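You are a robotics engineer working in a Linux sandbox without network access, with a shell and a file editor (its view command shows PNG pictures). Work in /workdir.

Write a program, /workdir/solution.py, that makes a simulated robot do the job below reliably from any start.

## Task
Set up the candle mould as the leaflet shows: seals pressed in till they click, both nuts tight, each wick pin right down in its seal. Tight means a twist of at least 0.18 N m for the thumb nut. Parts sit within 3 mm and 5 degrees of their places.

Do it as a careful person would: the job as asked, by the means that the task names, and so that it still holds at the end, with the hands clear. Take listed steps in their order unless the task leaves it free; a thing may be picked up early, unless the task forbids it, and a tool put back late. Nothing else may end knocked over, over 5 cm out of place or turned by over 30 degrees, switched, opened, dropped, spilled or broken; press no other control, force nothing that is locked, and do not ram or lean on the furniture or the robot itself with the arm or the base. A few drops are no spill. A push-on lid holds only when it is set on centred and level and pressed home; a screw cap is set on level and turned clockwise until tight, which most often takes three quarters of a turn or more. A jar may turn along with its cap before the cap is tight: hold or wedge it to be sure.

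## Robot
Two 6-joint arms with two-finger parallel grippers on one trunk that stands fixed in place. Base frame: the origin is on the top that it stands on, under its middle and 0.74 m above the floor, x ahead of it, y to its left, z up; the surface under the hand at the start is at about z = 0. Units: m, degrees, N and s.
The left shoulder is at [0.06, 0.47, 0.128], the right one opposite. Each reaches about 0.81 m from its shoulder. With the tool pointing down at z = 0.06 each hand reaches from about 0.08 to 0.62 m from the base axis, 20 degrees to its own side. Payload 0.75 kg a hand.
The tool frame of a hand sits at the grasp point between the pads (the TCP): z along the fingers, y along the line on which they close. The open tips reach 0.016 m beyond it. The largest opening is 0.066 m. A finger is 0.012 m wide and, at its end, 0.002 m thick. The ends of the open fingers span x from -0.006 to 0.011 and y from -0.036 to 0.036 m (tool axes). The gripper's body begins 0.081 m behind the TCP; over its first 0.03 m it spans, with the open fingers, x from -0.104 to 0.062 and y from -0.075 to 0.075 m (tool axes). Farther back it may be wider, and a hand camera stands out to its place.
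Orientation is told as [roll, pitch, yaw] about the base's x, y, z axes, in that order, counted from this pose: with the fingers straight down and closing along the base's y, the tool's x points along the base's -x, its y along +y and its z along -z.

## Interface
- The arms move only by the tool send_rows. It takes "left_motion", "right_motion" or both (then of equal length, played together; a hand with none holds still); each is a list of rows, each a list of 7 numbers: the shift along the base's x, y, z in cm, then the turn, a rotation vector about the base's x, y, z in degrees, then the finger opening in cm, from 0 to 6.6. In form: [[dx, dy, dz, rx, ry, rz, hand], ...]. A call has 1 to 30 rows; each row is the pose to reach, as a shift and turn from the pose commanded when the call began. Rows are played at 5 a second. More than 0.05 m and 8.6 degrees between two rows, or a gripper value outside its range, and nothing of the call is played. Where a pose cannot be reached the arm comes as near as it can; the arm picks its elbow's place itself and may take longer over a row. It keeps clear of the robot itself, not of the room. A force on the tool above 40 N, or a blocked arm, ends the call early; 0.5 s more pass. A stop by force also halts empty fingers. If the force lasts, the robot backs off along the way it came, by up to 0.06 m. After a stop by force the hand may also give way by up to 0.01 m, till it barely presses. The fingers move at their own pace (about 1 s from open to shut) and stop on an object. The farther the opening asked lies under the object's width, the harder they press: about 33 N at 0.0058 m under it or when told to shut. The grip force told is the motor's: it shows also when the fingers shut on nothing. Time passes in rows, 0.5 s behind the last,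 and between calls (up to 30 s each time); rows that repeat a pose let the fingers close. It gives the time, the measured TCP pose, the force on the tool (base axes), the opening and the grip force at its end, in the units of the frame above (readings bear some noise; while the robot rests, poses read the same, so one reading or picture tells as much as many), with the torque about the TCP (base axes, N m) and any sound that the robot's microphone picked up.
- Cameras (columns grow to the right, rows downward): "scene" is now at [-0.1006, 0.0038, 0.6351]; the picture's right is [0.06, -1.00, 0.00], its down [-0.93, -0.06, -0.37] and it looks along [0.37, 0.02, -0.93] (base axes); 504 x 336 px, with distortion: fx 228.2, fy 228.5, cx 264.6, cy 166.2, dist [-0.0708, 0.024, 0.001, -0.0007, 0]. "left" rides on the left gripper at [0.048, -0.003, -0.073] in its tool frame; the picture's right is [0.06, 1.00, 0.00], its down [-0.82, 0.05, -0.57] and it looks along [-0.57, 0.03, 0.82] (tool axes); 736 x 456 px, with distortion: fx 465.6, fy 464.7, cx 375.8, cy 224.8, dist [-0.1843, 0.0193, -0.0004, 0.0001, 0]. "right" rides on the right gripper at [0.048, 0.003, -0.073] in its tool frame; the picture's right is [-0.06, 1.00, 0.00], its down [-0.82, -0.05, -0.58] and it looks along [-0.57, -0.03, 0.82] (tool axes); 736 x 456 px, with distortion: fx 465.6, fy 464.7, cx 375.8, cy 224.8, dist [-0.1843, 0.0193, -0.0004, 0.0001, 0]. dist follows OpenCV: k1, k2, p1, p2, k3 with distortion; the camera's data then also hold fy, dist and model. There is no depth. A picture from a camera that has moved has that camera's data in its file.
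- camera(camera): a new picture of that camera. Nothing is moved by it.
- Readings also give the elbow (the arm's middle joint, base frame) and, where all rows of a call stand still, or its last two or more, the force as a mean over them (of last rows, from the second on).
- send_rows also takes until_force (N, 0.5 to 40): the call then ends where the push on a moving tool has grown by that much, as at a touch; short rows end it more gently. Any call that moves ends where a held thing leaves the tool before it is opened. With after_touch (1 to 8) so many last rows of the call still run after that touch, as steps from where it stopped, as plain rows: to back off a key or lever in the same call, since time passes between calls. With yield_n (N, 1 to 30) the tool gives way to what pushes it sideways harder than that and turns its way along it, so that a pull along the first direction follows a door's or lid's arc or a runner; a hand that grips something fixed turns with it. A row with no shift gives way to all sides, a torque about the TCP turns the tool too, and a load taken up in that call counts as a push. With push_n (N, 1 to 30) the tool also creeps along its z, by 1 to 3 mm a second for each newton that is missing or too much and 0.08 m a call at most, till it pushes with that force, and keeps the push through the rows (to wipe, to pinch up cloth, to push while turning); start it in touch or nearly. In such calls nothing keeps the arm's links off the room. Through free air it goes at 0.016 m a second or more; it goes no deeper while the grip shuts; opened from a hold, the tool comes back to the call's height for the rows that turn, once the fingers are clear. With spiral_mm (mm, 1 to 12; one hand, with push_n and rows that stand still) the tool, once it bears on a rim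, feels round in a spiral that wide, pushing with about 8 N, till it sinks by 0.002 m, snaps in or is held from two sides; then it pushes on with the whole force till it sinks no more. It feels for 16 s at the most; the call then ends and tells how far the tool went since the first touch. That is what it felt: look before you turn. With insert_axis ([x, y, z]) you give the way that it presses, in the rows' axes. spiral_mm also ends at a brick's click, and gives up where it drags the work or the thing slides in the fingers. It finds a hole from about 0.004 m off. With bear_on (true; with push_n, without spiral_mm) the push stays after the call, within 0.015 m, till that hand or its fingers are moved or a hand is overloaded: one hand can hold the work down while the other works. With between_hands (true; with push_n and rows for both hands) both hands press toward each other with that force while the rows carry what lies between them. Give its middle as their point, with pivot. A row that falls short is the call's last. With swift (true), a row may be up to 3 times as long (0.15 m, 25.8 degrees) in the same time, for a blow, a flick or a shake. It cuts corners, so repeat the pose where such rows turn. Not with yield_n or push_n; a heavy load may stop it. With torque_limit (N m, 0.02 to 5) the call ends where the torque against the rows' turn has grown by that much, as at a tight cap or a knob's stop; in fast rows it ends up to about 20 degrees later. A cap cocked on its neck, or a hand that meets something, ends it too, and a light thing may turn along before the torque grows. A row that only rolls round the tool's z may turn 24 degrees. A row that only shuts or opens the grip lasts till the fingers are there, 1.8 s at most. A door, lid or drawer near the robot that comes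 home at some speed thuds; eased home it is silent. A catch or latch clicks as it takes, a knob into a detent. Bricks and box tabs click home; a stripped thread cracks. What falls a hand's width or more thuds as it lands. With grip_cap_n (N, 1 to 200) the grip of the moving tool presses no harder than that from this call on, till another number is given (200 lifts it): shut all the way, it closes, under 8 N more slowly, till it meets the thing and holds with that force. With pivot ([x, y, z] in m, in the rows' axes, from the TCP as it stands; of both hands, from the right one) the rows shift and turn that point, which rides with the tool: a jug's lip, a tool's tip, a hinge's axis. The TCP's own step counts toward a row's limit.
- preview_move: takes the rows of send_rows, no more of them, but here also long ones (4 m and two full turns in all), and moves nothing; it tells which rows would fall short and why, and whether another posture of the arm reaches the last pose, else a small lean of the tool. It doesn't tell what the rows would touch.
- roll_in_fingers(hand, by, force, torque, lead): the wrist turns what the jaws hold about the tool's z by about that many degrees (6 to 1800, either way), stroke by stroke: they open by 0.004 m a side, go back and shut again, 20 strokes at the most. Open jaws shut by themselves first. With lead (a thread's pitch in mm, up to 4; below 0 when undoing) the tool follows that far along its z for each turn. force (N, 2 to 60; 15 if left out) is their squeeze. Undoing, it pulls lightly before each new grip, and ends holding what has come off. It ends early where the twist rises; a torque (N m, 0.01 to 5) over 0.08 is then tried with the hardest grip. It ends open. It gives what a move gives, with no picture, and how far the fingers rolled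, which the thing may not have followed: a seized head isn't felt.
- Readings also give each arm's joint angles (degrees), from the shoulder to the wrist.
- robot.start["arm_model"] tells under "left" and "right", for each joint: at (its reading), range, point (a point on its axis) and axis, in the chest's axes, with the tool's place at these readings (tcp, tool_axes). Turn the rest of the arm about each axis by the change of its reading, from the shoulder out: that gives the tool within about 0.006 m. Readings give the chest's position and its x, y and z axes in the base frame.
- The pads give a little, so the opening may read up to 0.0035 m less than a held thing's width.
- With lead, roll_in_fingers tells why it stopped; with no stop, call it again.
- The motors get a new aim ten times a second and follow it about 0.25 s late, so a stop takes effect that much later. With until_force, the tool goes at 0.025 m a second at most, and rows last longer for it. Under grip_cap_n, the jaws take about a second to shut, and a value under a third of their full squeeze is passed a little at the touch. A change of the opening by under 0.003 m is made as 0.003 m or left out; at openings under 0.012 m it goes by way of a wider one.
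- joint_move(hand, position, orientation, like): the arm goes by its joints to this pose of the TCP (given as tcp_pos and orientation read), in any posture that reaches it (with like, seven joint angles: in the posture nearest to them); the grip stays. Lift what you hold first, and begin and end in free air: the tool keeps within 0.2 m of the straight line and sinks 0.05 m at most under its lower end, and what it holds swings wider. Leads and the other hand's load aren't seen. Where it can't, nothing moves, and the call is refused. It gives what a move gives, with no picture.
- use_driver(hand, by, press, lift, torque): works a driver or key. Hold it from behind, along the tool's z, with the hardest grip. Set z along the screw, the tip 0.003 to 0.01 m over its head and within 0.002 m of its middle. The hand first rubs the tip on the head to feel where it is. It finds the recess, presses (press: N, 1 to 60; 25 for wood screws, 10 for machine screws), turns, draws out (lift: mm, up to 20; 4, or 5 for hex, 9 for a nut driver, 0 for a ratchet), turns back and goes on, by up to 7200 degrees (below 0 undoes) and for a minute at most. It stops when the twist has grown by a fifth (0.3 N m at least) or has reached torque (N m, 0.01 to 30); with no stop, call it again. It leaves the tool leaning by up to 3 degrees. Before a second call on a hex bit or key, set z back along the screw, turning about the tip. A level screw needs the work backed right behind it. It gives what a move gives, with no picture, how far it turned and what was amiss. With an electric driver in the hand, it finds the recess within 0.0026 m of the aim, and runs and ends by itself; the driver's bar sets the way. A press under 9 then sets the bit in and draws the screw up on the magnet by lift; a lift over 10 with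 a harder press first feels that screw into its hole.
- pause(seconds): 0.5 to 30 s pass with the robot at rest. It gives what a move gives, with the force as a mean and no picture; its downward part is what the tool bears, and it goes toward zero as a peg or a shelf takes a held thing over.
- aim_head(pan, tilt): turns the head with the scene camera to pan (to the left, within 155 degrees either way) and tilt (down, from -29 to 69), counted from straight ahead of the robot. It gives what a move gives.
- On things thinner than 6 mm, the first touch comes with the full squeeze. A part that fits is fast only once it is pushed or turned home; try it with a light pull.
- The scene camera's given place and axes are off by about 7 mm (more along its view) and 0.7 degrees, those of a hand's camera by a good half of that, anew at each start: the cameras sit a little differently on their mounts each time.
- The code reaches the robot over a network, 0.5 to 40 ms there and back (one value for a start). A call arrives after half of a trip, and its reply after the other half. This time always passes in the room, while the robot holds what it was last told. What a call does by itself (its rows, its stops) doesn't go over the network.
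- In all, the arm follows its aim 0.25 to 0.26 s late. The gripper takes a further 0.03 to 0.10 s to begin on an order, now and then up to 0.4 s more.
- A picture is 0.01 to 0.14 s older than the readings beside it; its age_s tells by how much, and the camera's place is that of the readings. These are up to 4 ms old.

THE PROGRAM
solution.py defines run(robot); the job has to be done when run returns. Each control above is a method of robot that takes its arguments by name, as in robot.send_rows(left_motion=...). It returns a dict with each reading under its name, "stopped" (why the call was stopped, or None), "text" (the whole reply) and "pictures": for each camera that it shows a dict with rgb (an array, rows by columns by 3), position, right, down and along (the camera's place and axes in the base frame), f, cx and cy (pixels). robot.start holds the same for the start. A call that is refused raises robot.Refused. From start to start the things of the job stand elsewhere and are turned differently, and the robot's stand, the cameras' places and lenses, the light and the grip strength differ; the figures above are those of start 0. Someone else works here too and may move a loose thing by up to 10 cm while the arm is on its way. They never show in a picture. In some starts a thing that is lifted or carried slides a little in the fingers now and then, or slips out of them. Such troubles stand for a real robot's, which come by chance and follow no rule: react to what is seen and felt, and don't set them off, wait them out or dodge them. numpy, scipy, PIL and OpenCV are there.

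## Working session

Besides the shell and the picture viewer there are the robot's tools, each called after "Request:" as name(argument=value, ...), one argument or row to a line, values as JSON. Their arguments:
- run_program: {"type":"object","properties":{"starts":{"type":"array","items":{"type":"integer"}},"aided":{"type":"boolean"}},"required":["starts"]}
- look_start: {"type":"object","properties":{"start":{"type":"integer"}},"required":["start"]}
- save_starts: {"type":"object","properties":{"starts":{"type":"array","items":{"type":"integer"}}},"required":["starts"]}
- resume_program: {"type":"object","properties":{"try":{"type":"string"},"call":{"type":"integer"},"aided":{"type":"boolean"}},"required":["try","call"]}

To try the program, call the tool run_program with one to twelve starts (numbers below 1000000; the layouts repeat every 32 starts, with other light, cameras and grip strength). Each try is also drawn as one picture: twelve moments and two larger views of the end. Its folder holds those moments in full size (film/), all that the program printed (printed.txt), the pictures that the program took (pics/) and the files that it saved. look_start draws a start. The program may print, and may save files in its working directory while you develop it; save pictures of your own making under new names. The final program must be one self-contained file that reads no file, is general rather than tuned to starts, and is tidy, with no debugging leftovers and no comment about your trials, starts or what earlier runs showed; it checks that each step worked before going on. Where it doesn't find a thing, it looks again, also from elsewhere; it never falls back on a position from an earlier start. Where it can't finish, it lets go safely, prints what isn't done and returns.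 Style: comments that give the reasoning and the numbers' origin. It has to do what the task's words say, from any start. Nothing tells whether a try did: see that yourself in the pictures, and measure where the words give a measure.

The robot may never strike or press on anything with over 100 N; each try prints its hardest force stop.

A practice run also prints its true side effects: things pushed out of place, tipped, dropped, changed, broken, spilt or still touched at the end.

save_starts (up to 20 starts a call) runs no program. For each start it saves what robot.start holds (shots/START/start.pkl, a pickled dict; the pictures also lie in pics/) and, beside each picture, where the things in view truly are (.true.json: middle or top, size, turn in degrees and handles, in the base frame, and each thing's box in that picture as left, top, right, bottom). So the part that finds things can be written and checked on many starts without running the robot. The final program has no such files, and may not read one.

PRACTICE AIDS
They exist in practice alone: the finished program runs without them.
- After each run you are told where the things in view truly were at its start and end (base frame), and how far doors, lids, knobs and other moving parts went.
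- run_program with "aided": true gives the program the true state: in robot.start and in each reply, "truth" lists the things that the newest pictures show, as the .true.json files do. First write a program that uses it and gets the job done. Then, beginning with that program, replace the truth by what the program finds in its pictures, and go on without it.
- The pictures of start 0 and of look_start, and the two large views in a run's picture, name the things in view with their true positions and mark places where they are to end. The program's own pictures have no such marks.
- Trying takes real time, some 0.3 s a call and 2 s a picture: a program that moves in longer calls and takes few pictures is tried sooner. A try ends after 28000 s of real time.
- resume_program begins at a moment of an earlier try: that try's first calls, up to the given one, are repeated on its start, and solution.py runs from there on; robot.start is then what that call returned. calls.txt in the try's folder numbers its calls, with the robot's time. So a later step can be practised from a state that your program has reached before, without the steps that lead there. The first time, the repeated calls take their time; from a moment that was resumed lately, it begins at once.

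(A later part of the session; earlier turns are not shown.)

```bash
cd /workdir && wc -l src/*.py && cat src/m1_math.py src/m2_shapes.py
```

```text
   186 src/m1_math.py
   288 src/m2_shapes.py
   245 src/m3_arm.py
    80 src/m4_plan.py
   318 src/m5_see.py
   110 src/m6_eyes.py
   118 src/m7_search.py
   290 src/m8_bench.py
   577 src/m9_job.py
  2212 total
import collections
import copy
import heapq
import itertools

import cv2
import numpy as np
from scipy.linalg import block_diag
from scipy.spatial import ConvexHull
from scipy.spatial.transform import Rotation

MM = 1e-3
DEG = np.pi / 180
UP = np.array([0, 0, 1.0])
NOTE = lambda *a: None  # DEV


class Trouble(Exception):
    """A step did not work; the caller may try it again."""


class Moved(Trouble):
    """A thing has been moved, and found again."""


class Askew(Trouble):
    """A part sits so badly in the fingers that it has to be set down and taken anew."""


class Lost(Trouble):
    """A thing is nowhere to be seen."""


# ---------------------------------------------------------------------------
# Poses: 4 x 4 matrices, metres and radians
# ---------------------------------------------------------------------------

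def pose(R=np.eye(3), p=(0, 0, 0)):
    M = np.eye(4)
    M[:3, :3], M[:3, 3] = R, p
    return M


def inverse(M):
    return pose(M[:3, :3].T, -M[:3, :3].T @ M[:3, 3])


def turn(w):
    return cv2.Rodrigues(np.asarray(w, float))[0]


def turn_of(R):
    return Rotation.from_matrix(R).as_rotvec()


def twist(x):
    return pose(turn(x[3:6]), x[:3])


def untwist(M):
    return np.r_[M[:3, 3], turn_of(M[:3, :3])]


def about_x(a):
    c, s = np.cos(a), np.sin(a)
    return np.array([[1, 0, 0], [0, c, -s], [0, s, c]])


def about_y(a):
    c, s = np.cos(a), np.sin(a)
    return np.array([[c, 0, s], [0, 1, 0], [-s, 0, c]])


def about_z(a):
    c, s = np.cos(a), np.sin(a)
    return np.array([[c, -s, 0], [s, c, 0], [0, 0, 1]])


def apply(M, P):
    return np.asarray(P) @ M[:3, :3].T + M[:3, 3]


def shifted(M, d):
    return pose(M[:3, :3], M[:3, 3] + d)


def raised(M, h):
    return shifted(M, (0, 0, h))


def nudged(M, x):
    """M shifted by x[:3] and turned by x[3:] about its own origin, both in the outer axes."""
    return pose(turn(x[3:6]) @ M[:3, :3], M[:3, 3] + x[:3])


def gap(M, goal):
    """The nudge that takes M to goal."""
    return np.r_[goal[:3, 3] - M[:3, 3], turn_of(goal[:3, :3] @ M[:3, :3].T)]


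def upright(x, y, yaw=0.0, z=0.0):
    return pose(about_z(yaw), (x, y, z))


def yaw_of(M):
    return np.arctan2(M[1, 0], M[0, 0])


def tilt_of(M):
    return np.arccos(np.clip(M[2, 2], -1, 1))


def norm(v):
    return float(np.linalg.norm(v))


def wrap(a):
    return (a + np.pi) % (2 * np.pi) - np.pi


# ---------------------------------------------------------------------------
# Arm geometry, read off robot.start["arm_model"]
# ---------------------------------------------------------------------------

FINGERS_DOWN = np.diag([-1.0, 1.0, -1.0])
SHOULDER = {"left": np.array([0.06, 0.47, 0.128]), "right": np.array([0.06, -0.47, 0.128])}
UPPER_ARM = np.array([0.05955, 0, 0.3])
FOREARM, HAND = 0.3, 0.1997
# The joints turn about z, y, y, z, y, z. These are the left arm's ranges as planned with; the
# right arm's mirror them. preview_move refuses the waist beyond 77 degrees inward and 64
# outward. The elbow is kept from straightening and the wrist bent one way, off their
# singular poses.
JOINT_RANGE = np.array([(-75.5, 62), (-62, 66), (33, 157), (-125, 125), (16, 120), (-167, 167)]) * DEG


def skeleton(shoulder, q):
    """Points on the six joint axes, the axes, and the tool pose, given the shoulder's pose."""
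    R, p, points, axes = shoulder[:3, :3], shoulder[:3, 3], [], []
    for j, link in enumerate([None, None, UPPER_ARM, None, (0, 0, FOREARM), None]):
        if link is not None:
            p = p + R @ link
        roll = j in (0, 3, 5)
        points.append(p)
        axes.append(R[:, 2 if roll else 1])
        R = R @ (about_z if roll else about_y)(q[j])
    return np.array(points), np.array(axes), pose(R, p + HAND * R[:, 2])


def forward(shoulder, q):
    return skeleton(shoulder, q)[2]


def jacobian(shoulder, q, at=None):
    points, axes, tool = skeleton(shoulder, q)
    at = tool[:3, 3] if at is None else at
    return np.hstack([np.cross(axes, at - points), axes]).T


def joints_for(shoulder, M):
    """The elbow-up, wrist-bent joint angles for a tool pose; None beyond the arm's length."""
    M = inverse(shoulder) @ M
    d = M[:3, 3] - HAND * M[:3, 2]
    upper, crook = norm(UPPER_ARM), np.arctan2(UPPER_ARM[0], UPPER_ARM[2])
    c = (d @ d - upper ** 2 - FOREARM ** 2) / (2 * upper * FOREARM)
    if abs(c) > 1:
        return None
    bend = np.arccos(c)
    waist = np.arctan2(d[1], d[0])
    lift = (np.arctan2(np.hypot(d[0], d[1]), d[2]) - crook
            - np.arctan2(FOREARM * np.sin(bend), upper + FOREARM * c))
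    elbow = bend + crook
    W = (about_z(waist) @ about_y(lift + elbow)).T @ M[:3, :3]
    return np.array([waist, lift, elbow, np.arctan2(W[1, 2], W[0, 2]),
                     np.arccos(np.clip(W[2, 2], -1, 1)), np.arctan2(W[2, 1], -W[2, 0])])


def leeway(hand, q):
    """How far each joint is from the nearer end of its range."""
    q = q if hand == "left" else q * (-1, 1, 1, -1, 1, -1)
    return np.minimum(q - JOINT_RANGE[:, 0], JOINT_RANGE[:, 1] - q)


def leaning(azimuth, lean):
    """Tool axes with the fingers closing level. The camera looks toward azimuth; a positive
    lean swings the fingers that way (camera below), a negative one back (camera on top)."""
    return about_z(azimuth) @ about_y(-lean) @ FINGERS_DOWN
# ---------------------------------------------------------------------------
# The kit. Sizes were measured in close-up pictures. A part's frame has its origin
# in the middle of its underside, z up, and x from the small mould to the large one.
# ---------------------------------------------------------------------------

SIZES = ("small", "medium", "large")
SOCKET_X = np.array([-56.1, -7.1, 50]) * MM
TUBE_R = np.array([16, 20, 24]) * MM
POST_X, POST_R, POST_TOP = 98 * MM, 4 * MM, 152 * MM
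BASE_TOP = 20 * MM
FLANGE = 15 * MM
# Height of each part's underside in the finished mould.
SEAT_Z = {"seal": 15 * MM, "tube": 31 * MM, "pan": 101 * MM, "bridge": 123 * MM,
          "nut": 139 * MM, "pin": 26 * MM}


class Cylinder:
    def __init__(self, r, z0, z1, x=0.0):
        self.r, self.z0, self.z1, self.x = r, z0, z1, x

    def ring(self, r, z, n):
        a = np.arange(n) * 2 * np.pi / n
        return np.c_[self.x + r * np.cos(a), r * np.sin(a), np.full(n, z)]

    def corners(self):
        return np.vstack([self.ring(self.r, z, 12) for z in (self.z0, self.z1)])

    def loop(self):
        """Points round the side, seen from above, and their outward normals."""
        P = self.ring(self.r, 0, int(self.r / (0.5 * MM)) + 8)
        return P, (P - (self.x, 0, 0)) / self.r

    def balls(self, step):
        """Rows of x, y, z, radius that cover the surface; a rod is a string of beads."""
        if self.r < 5 * MM:
            z = np.arange(self.z1 - self.r / 2, self.z0, -4 * MM)
            return np.c_[np.full(len(z), self.x), 0 * z, z, np.full(len(z), self.r)]
        rings = [(self.r, z) for z in np.arange(self.z1, self.z0, -step)]
        rings += [(r, self.z1) for r in np.arange(self.r - step, 0, -step)]
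        P = np.vstack([self.ring(r, z, int(2 * np.pi * r / step) + 3) for r, z in rings])
        return np.c_[P, np.zeros(len(P))]

    def contains(self, P, grow):
        return ((np.hypot(P[:, 0] - self.x, P[:, 1]) < self.r + grow)
                & (P[:, 2] > self.z0 - grow) & (P[:, 2] < self.z1 + grow))

    def hides(self, P, eye, grow):
        """Which sight lines from the points P to the eye pass through the solid. It is grown all
        round but at the top, so that what stands on it isn't hidden."""
        d, o = eye - P + 1e-12, P[:, :2] - (self.x, 0)
        a, b = (d[:, :2] ** 2).sum(1), (o * d[:, :2]).sum(1)
        disc = b * b - a * ((o * o).sum(1) - (self.r + grow) ** 2)
        root = np.sqrt(np.maximum(disc, 0))
        ta, tb = (self.z0 - grow - P[:, 2]) / d[:, 2], (self.z1 - grow / 5 - P[:, 2]) / d[:, 2]
        enter = np.maximum(np.maximum((-b - root) / a, np.minimum(ta, tb)), 0)
        leave = np.minimum(np.minimum((-b + root) / a, np.maximum(ta, tb)), 1)
        return (disc > 0) & (leave > enter)


class Box:
    def __init__(self, x, y, z, corner=1.5):
        """Ranges in millimetres, and how far the upright edges are rounded."""
        self.lo, self.hi = np.array([x, y, z], float).T * MM
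        self.z0, self.z1, self.corner = self.lo[2], self.hi[2], corner * MM

    def loop(self):
        P, out = [], []
        for along, across in ((0, 1), (1, 0)):
            a, b = self.lo[along] + self.corner, self.hi[along] - self.corner
            t = np.linspace(a, b, min(int((b - a) / (3 * MM)) + 3, 36))
            for level, sign in ((self.lo[across], -1), (self.hi[across], 1)):
                P.append(np.outer(t, np.eye(3)[along]) + level * np.eye(3)[across])
                out.append(np.tile(sign * np.eye(3)[across], (len(t), 1)))
        return np.vstack(P), np.vstack(out)

    def corners(self):
        return np.array(list(itertools.product(*zip(self.lo, self.hi))))

    def balls(self, step):
        axes = [np.linspace(a, b, int((b - a) / step) + 2) for a, b in zip(self.lo, self.hi)]
        P = np.array(list(itertools.product(*axes)))
        P = P[((P[:, :2] == self.lo[:2]).any(1) | (P == self.hi).any(1))]
        return np.c_[P, np.zeros(len(P))]

    def contains(self, P, grow):
        return ((P > self.lo - grow) & (P < self.hi + grow)).all(1)

    def hides(self, P, eye, grow):
        d = eye - P + 1e-12
        ta, tb = (self.lo - grow - P) / d, (self.hi + (grow, grow, -grow / 5) - P) / d
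        return np.minimum(np.maximum(ta, tb).min(1), 1) > np.maximum(np.minimum(ta, tb).max(1), 0)


def solids_of(kind, r):
    if kind == "seal":
        return [Cylinder(r + 1 * MM, 0, FLANGE), Cylinder(r - 2.3 * MM, FLANGE, 27 * MM)]
    if kind == "tube":
        return [Cylinder(r, 0, 75 * MM)]
    if kind == "base":
        return [Box((-115, 115), (-40, 40), (0, BASE_TOP / MM), 8)] + [
            Cylinder(POST_R, BASE_TOP, POST_TOP, s * POST_X) for s in (-1, 1)]
    return {"pan": [Box((-111, 111), (-29, 29), (0, 22))],
            "bridge": [Box((-110.8, 110.8), (-9, 9), (0, 16))],
            "nut": [Cylinder(14 * MM, 0, 16 * MM)],
            "pin": [Cylinder(1.5 * MM, 0, 113 * MM), Cylinder(7 * MM, 113 * MM, 133 * MM)],
            "block": [Box((-68, 68), (-15, 15), (0, 38))],
            # The leaflet with its prop; its frame leans with it, in the middle of its lower edge.
            "leaflet": [Box((-212, 212), (0, 165), (0, 308))]}[kind]


def hidden(P, eye, parts, grow=1.5 * MM):
    """Which of the points P the parts hide from the eye."""
    gone = np.zeros(len(P), bool)
    for part in parts:
        back = inverse(part.pose)
        for solid in part.solids:
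            gone[~gone] = solid.hides(apply(back, P[~gone]), apply(back, eye), grow)
    return gone


def planes_of(points):
    return np.unique(np.round(ConvexHull(points).equations, 6), axis=0)


class Part:
    def __init__(self, kind, size=None, at=None):
        self.kind, self.size, self.pose = kind, size, at
        self.r = TUBE_R[size] if kind in ("seal", "tube") else None
        self.name = f"{SIZES[size]} {kind}" if self.r else kind
        self.round = kind in ("seal", "tube", "nut", "pin")
        self.solids = solids_of(kind, self.r)
        self.balls = np.vstack([s.balls((18 if kind == "leaflet" else 7) * MM) for s in self.solids])
        self.corners = np.vstack([s.corners() for s in self.solids])
        self.height = self.corners[:, 2].max()
        self.placed = self.held = False
        # How much of its width a seal keeps in the grip, and how far a nut has been screwed on.
        self.squash, self.turned = 1.0, 0.0

    def middle(self):
        return apply(self.pose, (0, 0, self.height / 2))


# ---------------------------------------------------------------------------
# Clearance
# ---------------------------------------------------------------------------

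# The gripper as convex pieces in the tool frame, drawn round it in pictures that the other
# hand took. A finger is given for the +y side, with y counted from its pad.
def finger_piece(*levels):
    return MM * np.array([(x, y, z) for xs, ys, z in levels for x in xs for y in ys], float)


FINGER_TIP = finger_piece(((-4, 9), (0, 3), 16), ((-6, 10), (6,), 9), ((-15, 16), (0, 13), -8))
FINGER = finger_piece(((-15, 16), (0, 13), -8), ((-29, 29), (3,), -41), ((-20, 20), (26,), -37),
                      ((-29, 29), (4, 26), -68))
GRIPPER_BODY = [Box((-28, 22), (-75, 75), (-96, -68)).corners(),       # rail
                Box((-40, 22), (-25, 25), (-190, -96)).corners(),      # motors
                Box((22, 62), (-11, 11), (-92, -70)).corners(),        # hand camera
                Box((-104, -40), (-23, 23), (-137, -90)).corners()]    # bracket opposite
OPEN = 66 * MM
AMPLE = 40 * MM
# On its way the arm strays from the planned path by up to a centimetre.
MARGIN = 18 * MM


class Body:
    """What rides on the wrist: the gripper at some opening and perhaps a held part."""
    cache = {}

    def __init__(self, opening, held=None, grasp=None):
        key = round(opening / MM)
        if key not in self.cache:
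            pieces = [(piece + (0, key * MM / 2, 0)) * (1, side, 1)
                      for piece in (FINGER_TIP, FINGER) for side in (1, -1)] + GRIPPER_BODY
            self.cache[key] = pieces, [planes_of(p) for p in pieces]
        pieces, planes = self.cache[key]
        if held is not None:
            load = [apply(inverse(grasp), s.corners()) for s in held.solids]
            pieces, planes = pieces + load, planes + [planes_of(p) for p in load]
        self.corners, self.planes = np.vstack(pieces), np.vstack(planes).astype(np.float32)
        self.starts = np.cumsum([0] + [len(p) for p in planes[:-1]])
        self.lo, self.hi = self.corners.min(0) - AMPLE, self.corners.max(0) + AMPLE


class Room:
    """The table and everything on it, as a cloud of small balls."""

    def __init__(self, parts, extra=(), floor=0.0):
        """Everything below `floor` counts as solid."""
        self.floor = floor
        clouds = [np.c_[apply(p.pose, p.balls[:, :3]), p.balls[:, 3]] for p in parts]
        # The robot's own camera pole and arm bases. The controller refuses poses near them,
        # so they are drawn generously.
        z = np.arange(0, 0.7, 0.015)
        clouds.append(np.c_[-0.02 - 0.1 * z, 0 * z, z, np.where(z < 0.03, 0.06, 0.045)])
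        for shoulder in SHOULDER.values():
            foot = Cylinder(0.11, 0, 0.025).balls(0.015)
            clouds += [foot + (*shoulder[:2], 0, 0.005), [(*shoulder[:2], 0.06, 0.075)]]
        balls = np.vstack(clouds + list(extra))
        self.centres, self.radii = balls[:, :3].T.astype(np.float32), balls[:, 3].astype(np.float32)
        self.tall = balls[balls[:, 2] + balls[:, 3] > 0.07][::2]

    def clearance(self, arm, q, body):
        """Smallest gap between the arm and the room, counted up to AMPLE."""
        points, _, tool = skeleton(arm.shoulder, q)
        least = min(AMPLE, apply(tool, body.corners)[:, 2].min() - self.floor)
        back = inverse(tool).astype(np.float32)
        local = back[:3, :3] @ self.centres + back[:3, 3:]
        near = ((local + self.radii > body.lo[:, None]) & (local - self.radii < body.hi[:, None])).all(0)
        if near.any():
            d = body.planes[:, :3] @ local[:, near] + body.planes[:, 3:]
            d = np.min([piece.max(0) for piece in np.split(d, body.starts[1:])], axis=0)
            least = min(least, (d - self.radii[near]).min())
        # The forearm, as a capsule of 4 cm from elbow to wrist.
        elbow, along = points[2], points[4] - points[2]
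        rel = self.tall[:, :3] - elbow
        rel -= np.clip(rel @ along / (along @ along), 0, 1)[:, None] * along
        return float(min(least, (np.sqrt((rel * rel).sum(1)) - self.tall[:, 3]).min() - 0.04))

    def passable(self, arm, a, b, body, margin):
        """Whether the straight way in joint space keeps the margin. Each step is no longer
        than the gap just found allows."""
        sweep = np.abs(b - a) @ (0.7, 0.7, 0.55, 0.3, 0.3, 0.14) + 1e-9
        s = 0.0
        while s < 1:
            free = self.clearance(arm, a + s * (b - a), body)
            if free < margin:
                return False
            s += max(free - margin / 2, 3 * MM) / sweep
        return True

    def way_up(self, arm, q, body):
        """Joint angles a centimetre apart, from q straight up to where the arm is clear."""
        path, gaps, tool = [q], [self.clearance(arm, q, body)], arm.tool(q)
        while gaps[-1] < MARGIN and len(path) < 16:
            q = arm.reach(raised(tool, 0.01 * len(path)))
            if q is None or np.abs(q - path[-1]).max() > 0.3:
                break
            path.append(q)
            gaps.append(self.clearance(arm, q, body))
        return path[:np.argmax(np.array(gaps) - 0.2 * MM * np.arange(len(gaps))) + 1]

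    def has_space(self, part, at):
        """Whether the part would stand 3 cm from everything else, seen from above."""
        local = np.abs(apply(inverse(at), self.centres.T)[:, :2]) - np.abs(part.corners[:, :2]).max(0)
        return (local.max(1) - self.radii).min() > 0.03

    def route(self, arm, start, goal, body, margin):
        """Joint waypoints from start to goal: the shortest way over a small road map of poses
        above and behind both ends. Ends that are themselves tight are left and entered with
        a margin to match."""
        nodes = [start, goal]
        for q in (start, goal):
            M = arm.tool(q)
            inward = arm.shoulder[:3, 3] - M[:3, 3]
            inward = np.r_[inward[:2], 0] / norm(inward[:2])
            for up, back in itertools.product((0.03, 0.07, 0.13, 0.2), (0, 0.05, 0.12)):
                for way in (inward, np.array([-1.0, 0, 0]))[:2 if back else 1]:
                    nodes.append(arm.reach(shifted(M, way * back + (0, 0, up))))
            # Leaning the whole arm back lifts the hand even where going straight up is out of range.
            nodes += [q - (0, back * DEG, 0, 0, 0, 0) for back in (5, 12, 22) if q[1] > (back - 55) * DEG]
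            for roll in (q[5], (start[5] + goal[5]) / 2):
                nodes.append(np.r_[q[0], np.array([-20, 90, 0, 100]) * DEG, roll])
        nodes = [q for q in nodes if q is not None]
        free = [self.clearance(arm, q, body) for q in nodes]
        places = [arm.tool(q)[:3, 3] for q in nodes]
        queue, reached = [(0.0, 0.0, [0])], set()
        length = lambda i, j: norm(places[i] - places[j]) + 0.05 * np.abs(nodes[i] - nodes[j]).max()
        while queue:
            _, cost, path = heapq.heappop(queue)
            j = path[-1]
            if j in reached:
                continue
            if len(path) > 1:
                i = path[-2]
                need = min(margin, min(free[i], free[j]) - 2 * MM)
                if need < margin - 2 * MM and length(i, j) > 0.15:
                    continue
                if not self.passable(arm, nodes[i], nodes[j], body, need):
                    continue
            if j == 1:
                return [nodes[k] for k in path]
            reached.add(j)
            for k in range(1, len(nodes)):
                if k not in reached and (k == 1 or free[k] > margin):
                    step = cost + length(j, k) + 0.02
                    heapq.heappush(queue, (step + length(k, 1), step, path + [k]))
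        return None
```

```bash
cd /workdir && cat src/m3_arm.py src/m4_plan.py
```

```text
# ---------------------------------------------------------------------------
# Moving an arm
# ---------------------------------------------------------------------------

# Joint stiffness in N m per radian, from the torque read against the lag while pressing.
STIFFNESS = np.array([80, 240, 240, 60, 80, 25])
ROLL = np.eye(6)[5]
# The controller passes over changes of aim under about 2 mm and half a degree, so a fine step
# is made in rows of (share of the step, roll in degrees): the roll makes it take note of each.
FINE_STEP = ((0.25, 1.5), (0.5, -1.5), (0.75, 1.5), (1, -1.5), (1, 0), (1, 0))


def dead_band(shoulder, q):
    """How far a joint's aim has to lie from the joint before it moves down (row 0) or up
    (row 1). The band's middle and width grow with the weight on the joint; the factors
    (degrees, degrees per N m) were fitted to slow steps all over the workspace."""
    points, axes, tool = skeleton(shoulder, q)
    masses = [(1, 0.79, (points[1] + 2 * points[2]) / 3),
              (2, 0.73, points[2] + 0.62 * (points[4] - points[2])),
              (4, 0.72, apply(tool, (-0.007, 0, -0.104)))]
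    load = sum((np.arange(6) <= last) * (axes * np.cross(centre - points, (0, 0, -9.81 * mass))).sum(1)
               for last, mass, centre in masses)
    middle = -load * (0, 0.145, 0.135, 0.65, 0.25, 0)
    half = (0.14, 0.19, 0.08, 0.1, 0.16, 0.1) + np.abs(load) * (0, 0.087, 0.09, 0, 0, 0)
    return np.array([middle - half, middle + half]) * DEG


class Arm:
    """All poses and joint angles here are true ones: readings plus the offsets found by
    calibration. Only `aim`, the pose last commanded, is in the controller's terms."""

    def __init__(self, link, hand):
        self.link, self.hand = link, hand
        self.nominal = self.shoulder = pose(p=SHOULDER[hand])
        self.offset = np.zeros(6)
        self.opening = OPEN
        self.aim = None
        self.mount = self.mount_by_fingers = self.mount_information = None
        # The part in the fingers, the grip it was taken with, and the tool's pose in its frame.
        self.load = self.grip = self.grasp = None

    def body(self):
        if self.load:
            return Body(self.grip.width, self.load, self.grasp)
        return Body(max(self.opening, self.read("opening")))

    def read(self, name):
        return self.link.latest[f"{self.hand}_{name}"]

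    def q_read(self):
        R = Rotation.from_euler("xyz", self.read("orientation"), degrees=True).as_matrix()
        return joints_for(self.nominal, pose(R @ FINGERS_DOWN, self.read("tcp_pos")))

    def q(self):
        return self.q_read() + self.offset

    def tool(self, q=None):
        return forward(self.shoulder, self.q() if q is None else q)

    def reach(self, M):
        """Joint angles for a tool pose, or None if they are out of range."""
        q = joints_for(self.shoulder, M)
        return q if q is not None and leeway(self.hand, q - self.offset).min() > 0 else None

    def band(self, q):
        return dead_band(self.shoulder, q)

    def take_charge(self, q=None):
        """Rows count from the commanded pose, which no reading tells. A joint move sets it."""
        q = self.q() if q is None else q
        aim = q - self.offset + self.band(q).mean(0)
        M = forward(self.nominal, aim)
        angles = Rotation.from_matrix(M[:3, :3] @ FINGERS_DOWN).as_euler("xyz", degrees=True)
        self.link.call("joint_move", hand=self.hand, position=M[:3, 3].tolist(),
                       orientation=angles.tolist())
        self.aim = aim

    def rows(self, start, aims):
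        shifts = [gap(forward(self.nominal, start), forward(self.nominal, a)) for a in aims]
        return {f"{self.hand}_motion": [[*(s[:3] * 100).tolist(), *(s[3:] / DEG).tolist(), self.opening * 100]
                                        for s in shifts]}

    def allows(self, q):
        """Asks the controller whether it would let the arm come down to q."""
        start, goal = self.q_read(), q - self.offset
        above = np.r_[goal[0], np.array([-10, 90, 0, 100]) * DEG, goal[5]]
        aims = [*np.linspace(start, above, 6)[1:], *np.linspace(above, goal, 5)[1:]]
        reply = self.link.call("preview_move", **self.rows(start if self.aim is None else self.aim, aims))
        short_rows = reply.get(f"{self.hand} hand would fall short", "").split("(")[0]
        return str(len(aims)) not in short_rows

    def play(self, aims, **options):
        """Sends joint aims as rows. Returns False if the robot did not get through them."""
        if self.aim is None:
            # The last call was cut short, which leaves the command about where the arm is.
            start = self.q_read()
        else:
            start = self.aim
        # send_rows refuses steps over 5 cm or 8.6 degrees (24 for a pure roll); those are split.
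        steps = []
        for a, b in zip([start] + aims, aims):
            d = gap(forward(self.nominal, a), forward(self.nominal, b))
            widest = 23 * DEG if np.allclose(a[:5], b[:5]) else 8 * DEG
            n = int(max(norm(d[:3]) / 0.047, norm(d[3:]) / widest)) + 1
            steps += [a + (b - a) * k / n for k in range(1, n + 1)]
        # Twenty rows turn less than half a circle, so their rotation vectors do not wrap.
        for k in range(0, len(steps), 20):
            reply = self.link.call("send_rows", **self.rows(start, steps[k:k + 20]), **options)
            if reply["stopped"] or any("out of reach" in key for key in reply):
                self.aim = None
                return False
            start = steps[k:k + 20][-1]
        if self.aim is not None:
            self.aim = start
        return True

    def lag(self):
        return self.band(self.q()).mean(0) if self.aim is None else self.aim - self.q_read()

    def aims_for(self, path, push=None):
        """Each joint's aim leads it along the path by the edge of its dead band. push holds a
        joint torque for each row, which is made by aiming beyond."""
        here = self.q()
        lag = np.clip(self.lag(), *self.band(here))
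        heading, aims = np.zeros(6), []
        for k, q in enumerate(path):
            moving = np.abs(q - here) > 0.03 * DEG
            heading = np.where(moving, np.sign(q - here), heading)
            here = np.where(moving, q, here)
            spring = 0 if push is None else push[k] / STIFFNESS
            side = np.where(np.abs(spring) > 0.05 * DEG, np.sign(spring), heading)
            low, high = self.band(q)
            aims.append(q - self.offset + spring + np.where(side > 0, high, np.where(side < 0, low, lag)))
        return aims

    def follow(self, path, push=None, hold=1):
        """Goes through the joint angles in path, one a row."""
        aims = self.aims_for(path, push)
        return self.play(aims + aims[-1:] * hold)

    def move(self, path):
        """follow in free air."""
        if not self.follow(path):
            raise Trouble(f"the {self.hand} arm was stopped")
        if self.aim is None:
            self.take_charge(path[-1])

    def spaced(self, corners, pace=1.0):
        """Rows along a polyline in joint space, easing in and out at each corner. At full pace
        a row is 4 cm or 7 degrees, just within the limits of send_rows."""
        path = []
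        for a, b in zip(corners, corners[1:]):
            s = np.linspace(0, 1, 25)
            poses = [self.tool(a + t * (b - a)) for t in s]
            steps = [gap(m, n) for m, n in zip(poses, poses[1:])]
            cost = np.cumsum([0] + [max(norm(d[:3]) / 0.04, norm(d[3:]) / (7 * DEG), 1e-9) for d in steps]) / pace
            n = int(np.ceil(cost[-1])) + 1
            rate = np.minimum(np.minimum(np.arange(n) + 1, n - np.arange(n)) / 2, 1)
            path += [a + t * (b - a) for t in np.interp(np.cumsum(rate) / rate.sum() * cost[-1], cost, s)]
        return path

    def line(self, goal, step, start=None):
        """Joint angles along the straight way to a tool pose, `step` metres apart."""
        start = self.tool() if start is None else start
        d = gap(start, goal)
        n = int(max(norm(d[:3]) / step, norm(d[3:]) / (5 * DEG))) + 1
        path = [joints_for(self.shoulder, nudged(start, d * k / n)) for k in range(1, n + 1)]
        if any(q is None for q in path):
            raise Trouble(f"out of the {self.hand} arm's reach")
        return path

    def glide(self, goal, step=10 * MM):
        self.move(self.line(goal, step))

    def settle(self, goal, spot, within=0.5 * MM, lever=0.04, tries=3):
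        """Brings a spot, given in the tool frame, to where it is at the goal pose. Height matters
        less, and a turn counts as at the end of the lever. Small steps are made without the
        shoulder, which has the most friction."""
        weight = np.array([1, 1, 0.3, lever, lever, lever])
        for k in range(tries + 1):
            q, now = self.q(), self.tool()
            at = apply(now, spot)
            miss = np.r_[apply(goal, spot) - at, gap(now, goal)[3:]] * weight
            if k == tries or max(norm(miss[:2]), abs(miss[2]), norm(miss[3:])) < within:
                self.link.note("settle", self.hand, k, miss / weight)  # DEV
                return
            J = jacobian(self.shoulder, q, at) * weight[:, None]
            for used in (np.arange(6) != 1, np.ones(6)):
                step = np.linalg.solve((J * used).T @ (J * used) + 1e-5 * np.eye(6), (J * used).T @ miss)
                if norm(miss - J @ step) < 0.7 * within:
                    break
            if self.aim is None:
                self.take_charge()
            # At rest in free air the aim lies within the dead band; a record of it that doesn't is off.
            self.aim = self.q_read() + np.clip(self.lag(), *self.band(q))
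            change = self.aims_for([q + step])[0] - self.aim
            if not self.play([self.aim + share * change + roll * DEG * ROLL for share, roll in FINE_STEP]):
                raise Trouble(f"the {self.hand} arm was stopped")

    def press(self, goal, force, step=2 * MM, hold=2):
        """Goes straight to goal and there builds up a force (a vector, N) by aiming beyond it
        as far as the soft joints yield under that force, so that it has no sideways part."""
        path = self.line(goal, step)
        torque = jacobian(self.shoulder, path[-1])[:3].T @ force
        ramp = int(norm(force) / 4) + 1
        push = [0 * torque] * len(path) + [torque * k / ramp for k in range(1, ramp + 1)]
        return self.follow(path + path[-1:] * ramp, push, hold)

    def roll(self, angle, **options):
        """Turns the last joint alone, clockwise as the hand looks if positive, in calls of less
        than half a circle. The other joints are aimed at the middles of their dead bands, or the
        roll would shake them on. Returns False if the turn was stopped."""
        if self.aim is None:
            self.take_charge()
        start, pieces = np.r_[(self.q_read() + self.band(self.q()).mean(0))[:5], self.aim[5]], int(abs(angle) / (161 * DEG)) + 1
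        first = [start + np.clip(angle, -6 * DEG, 6 * DEG) * ROLL] * bool(abs(angle) > 6 * DEG)
        for piece in range(pieces):
            if not self.play(first * (piece == 0) + [start + angle * (piece + 1) / pieces * ROLL] * 2, **options):
                self.take_charge()
                return False
        return True

    def set_fingers(self, opening, **options):
        self.opening = float(np.clip(opening, 0, OPEN))
        aim = self.q_read() if self.aim is None else self.aim
        self.play([aim] * 2, **options)


class Link:
    """The robot, with the newest readings kept at hand."""

    def __init__(self, robot):
        self.robot, self.latest, self.sounds = robot, robot.start, []
        self.note = getattr(robot, "note", lambda *a: None)  # DEV

    def call(self, name, **arguments):
        try:
            reply = getattr(self.robot, name)(**arguments)
        except self.robot.Refused as refusal:
            raise Trouble(f"{name} was refused: {refusal}") from refusal
        if "left_tcp_pos" in reply:
            self.latest = reply
        if reply.get("heard"):
            self.sounds.append(reply["heard"])
        return reply
# ---------------------------------------------------------------------------
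# Choosing a grip
# ---------------------------------------------------------------------------

# Where the pads bear on a thing, in the tool frame: on the fingers' middle line, 8 mm from the tips.
PINCH = np.array([2.5, 0, 8]) * MM


class Grip:
    """A way to hold a part: the tool's pose in the part's frame and the width between the pads."""

    def __init__(self, at, azimuth, lean, width, cost, spare=16 * MM):
        R = leaning(azimuth * DEG, lean * DEG)
        self.pose = pose(R, np.array(at) * MM - R @ PINCH)
        self.lean, self.width, self.cost = lean, width, cost
        self.wide = min(OPEN, width + spare)
        self.loose = min(OPEN, width + 7 * MM)


def pokes_of(part):
    """The shut fingertips, 8 mm beyond the pinch, on the middle of a part's top."""
    return [Grip(part.height / MM * UP - 8 * leaning(0, lean * DEG)[:, 2], 0, lean, 0, (lean / 20) ** 2)
            for lean in range(-20, 21, 10)]


def grips_of(part, relay=False):
    """Grips with the part standing upright. relay adds those that only serve to shift it."""
    if part.kind == "seal":
        return [Grip((0, 0, 24.5), 0, lean, 2 * part.r - 4.6 * MM, (lean / 50) ** 2)
                for lean in range(-50, 61, 10)]
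    if part.kind == "tube":
        return [Grip((0, 0, 60), 0, lean, 2 * part.r, (lean / 50) ** 2) for lean in range(-50, 51, 10)]
    if part.kind == "nut":
        # To be turned, it has to be on the last joint's axis.
        return [Grip((0 if lean else -PINCH[0] / MM, 0, 11.5), 0, lean, 28 * MM, (lean / 50) ** 2)
                for lean in (range(-30, 31, 10) if relay else [0])]
    if part.kind == "pin":
        return [Grip((0, 0, 122), 0, lean, 14 * MM, ((lean + 62) / 15) ** 2) for lean in (-70, -65, -60, -55)]
    width, z = (58 * MM, 13) if part.kind == "pan" else (18 * MM, 11.5)
    grips = [Grip((x, 0, z), azimuth, lean, width, (lean / 30) ** 2 + (x / 25) ** 2)
             for x in (range(-45, 46, 15) if relay else (-15, 0, 15))
             for azimuth in (0, 180) for lean in range(-40 if relay else -20, 41 if relay else 21, 10)]
    if relay and part.kind == "pan":
        # Across one of the two end compartments, which lets the tool lean the other way.
        grips += [Grip((x, 0, 20), azimuth, lean, 26.5 * MM, 4 + (lean / 30) ** 2, 12 * MM)
                  for x in (-97.7, 97.7) for azimuth in (90, -90) for lean in range(-30, 31, 10)]
    return grips


class Station:
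    """The arm at a part's place with a given grip: where it takes the part up or sets it down."""

    def __init__(self, arm, grip, part_pose, rise, cost):
        self.arm, self.grip, self.part_pose, self.rise, self.cost = arm, grip, part_pose, rise, cost
        self.tool, self.allowed = part_pose @ grip.pose, None


def best_station(arm, grip, part, at, room, opening, rise):
    """The best way, if there is one, to bring this grip to a part at the pose `at`, coming
    straight down from `rise` above. A round part may be met from any side."""
    comfort = np.array([3, 5, 15, 50, 20, 12]) * DEG
    reachable = []
    for spin in range(0, 360, 6) if part.round else [0]:
        spun = at @ pose(about_z(spin * DEG))
        low = arm.reach(spun @ grip.pose)
        high = None if low is None else arm.reach(raised(spun @ grip.pose, rise))
        if high is not None and np.abs(high - low).max() < 1:
            strain = np.maximum(1 - np.minimum(leeway(arm.hand, low), leeway(arm.hand, high)) / comfort, 0)
            reachable.append((2 * strain @ strain + 0.05 * low[5] ** 2, spun, low, high))
    best, body = None, Body(opening)
    for effort, spun, low, high in sorted(reachable, key=lambda way: way[0]):
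        if best and best.cost < effort + 0.1:
            break
        tight = room.clearance(arm, low, body)
        # Being close from above is harmless, so the sideways gap is taken a little higher.
        side = room.clearance(arm, low + (high - low) * min(1, 12 * MM / rise), body) if tight > 1.5 * MM else 0
        cost = effort + max(2 - side / (10 * MM), 0) ** 2 * 2 + max(1 - tight / (3 * MM), 0)
        if side > 4 * MM and not (best and best.cost < cost):
            best = Station(arm, grip, spun, rise, cost)
    return best
```

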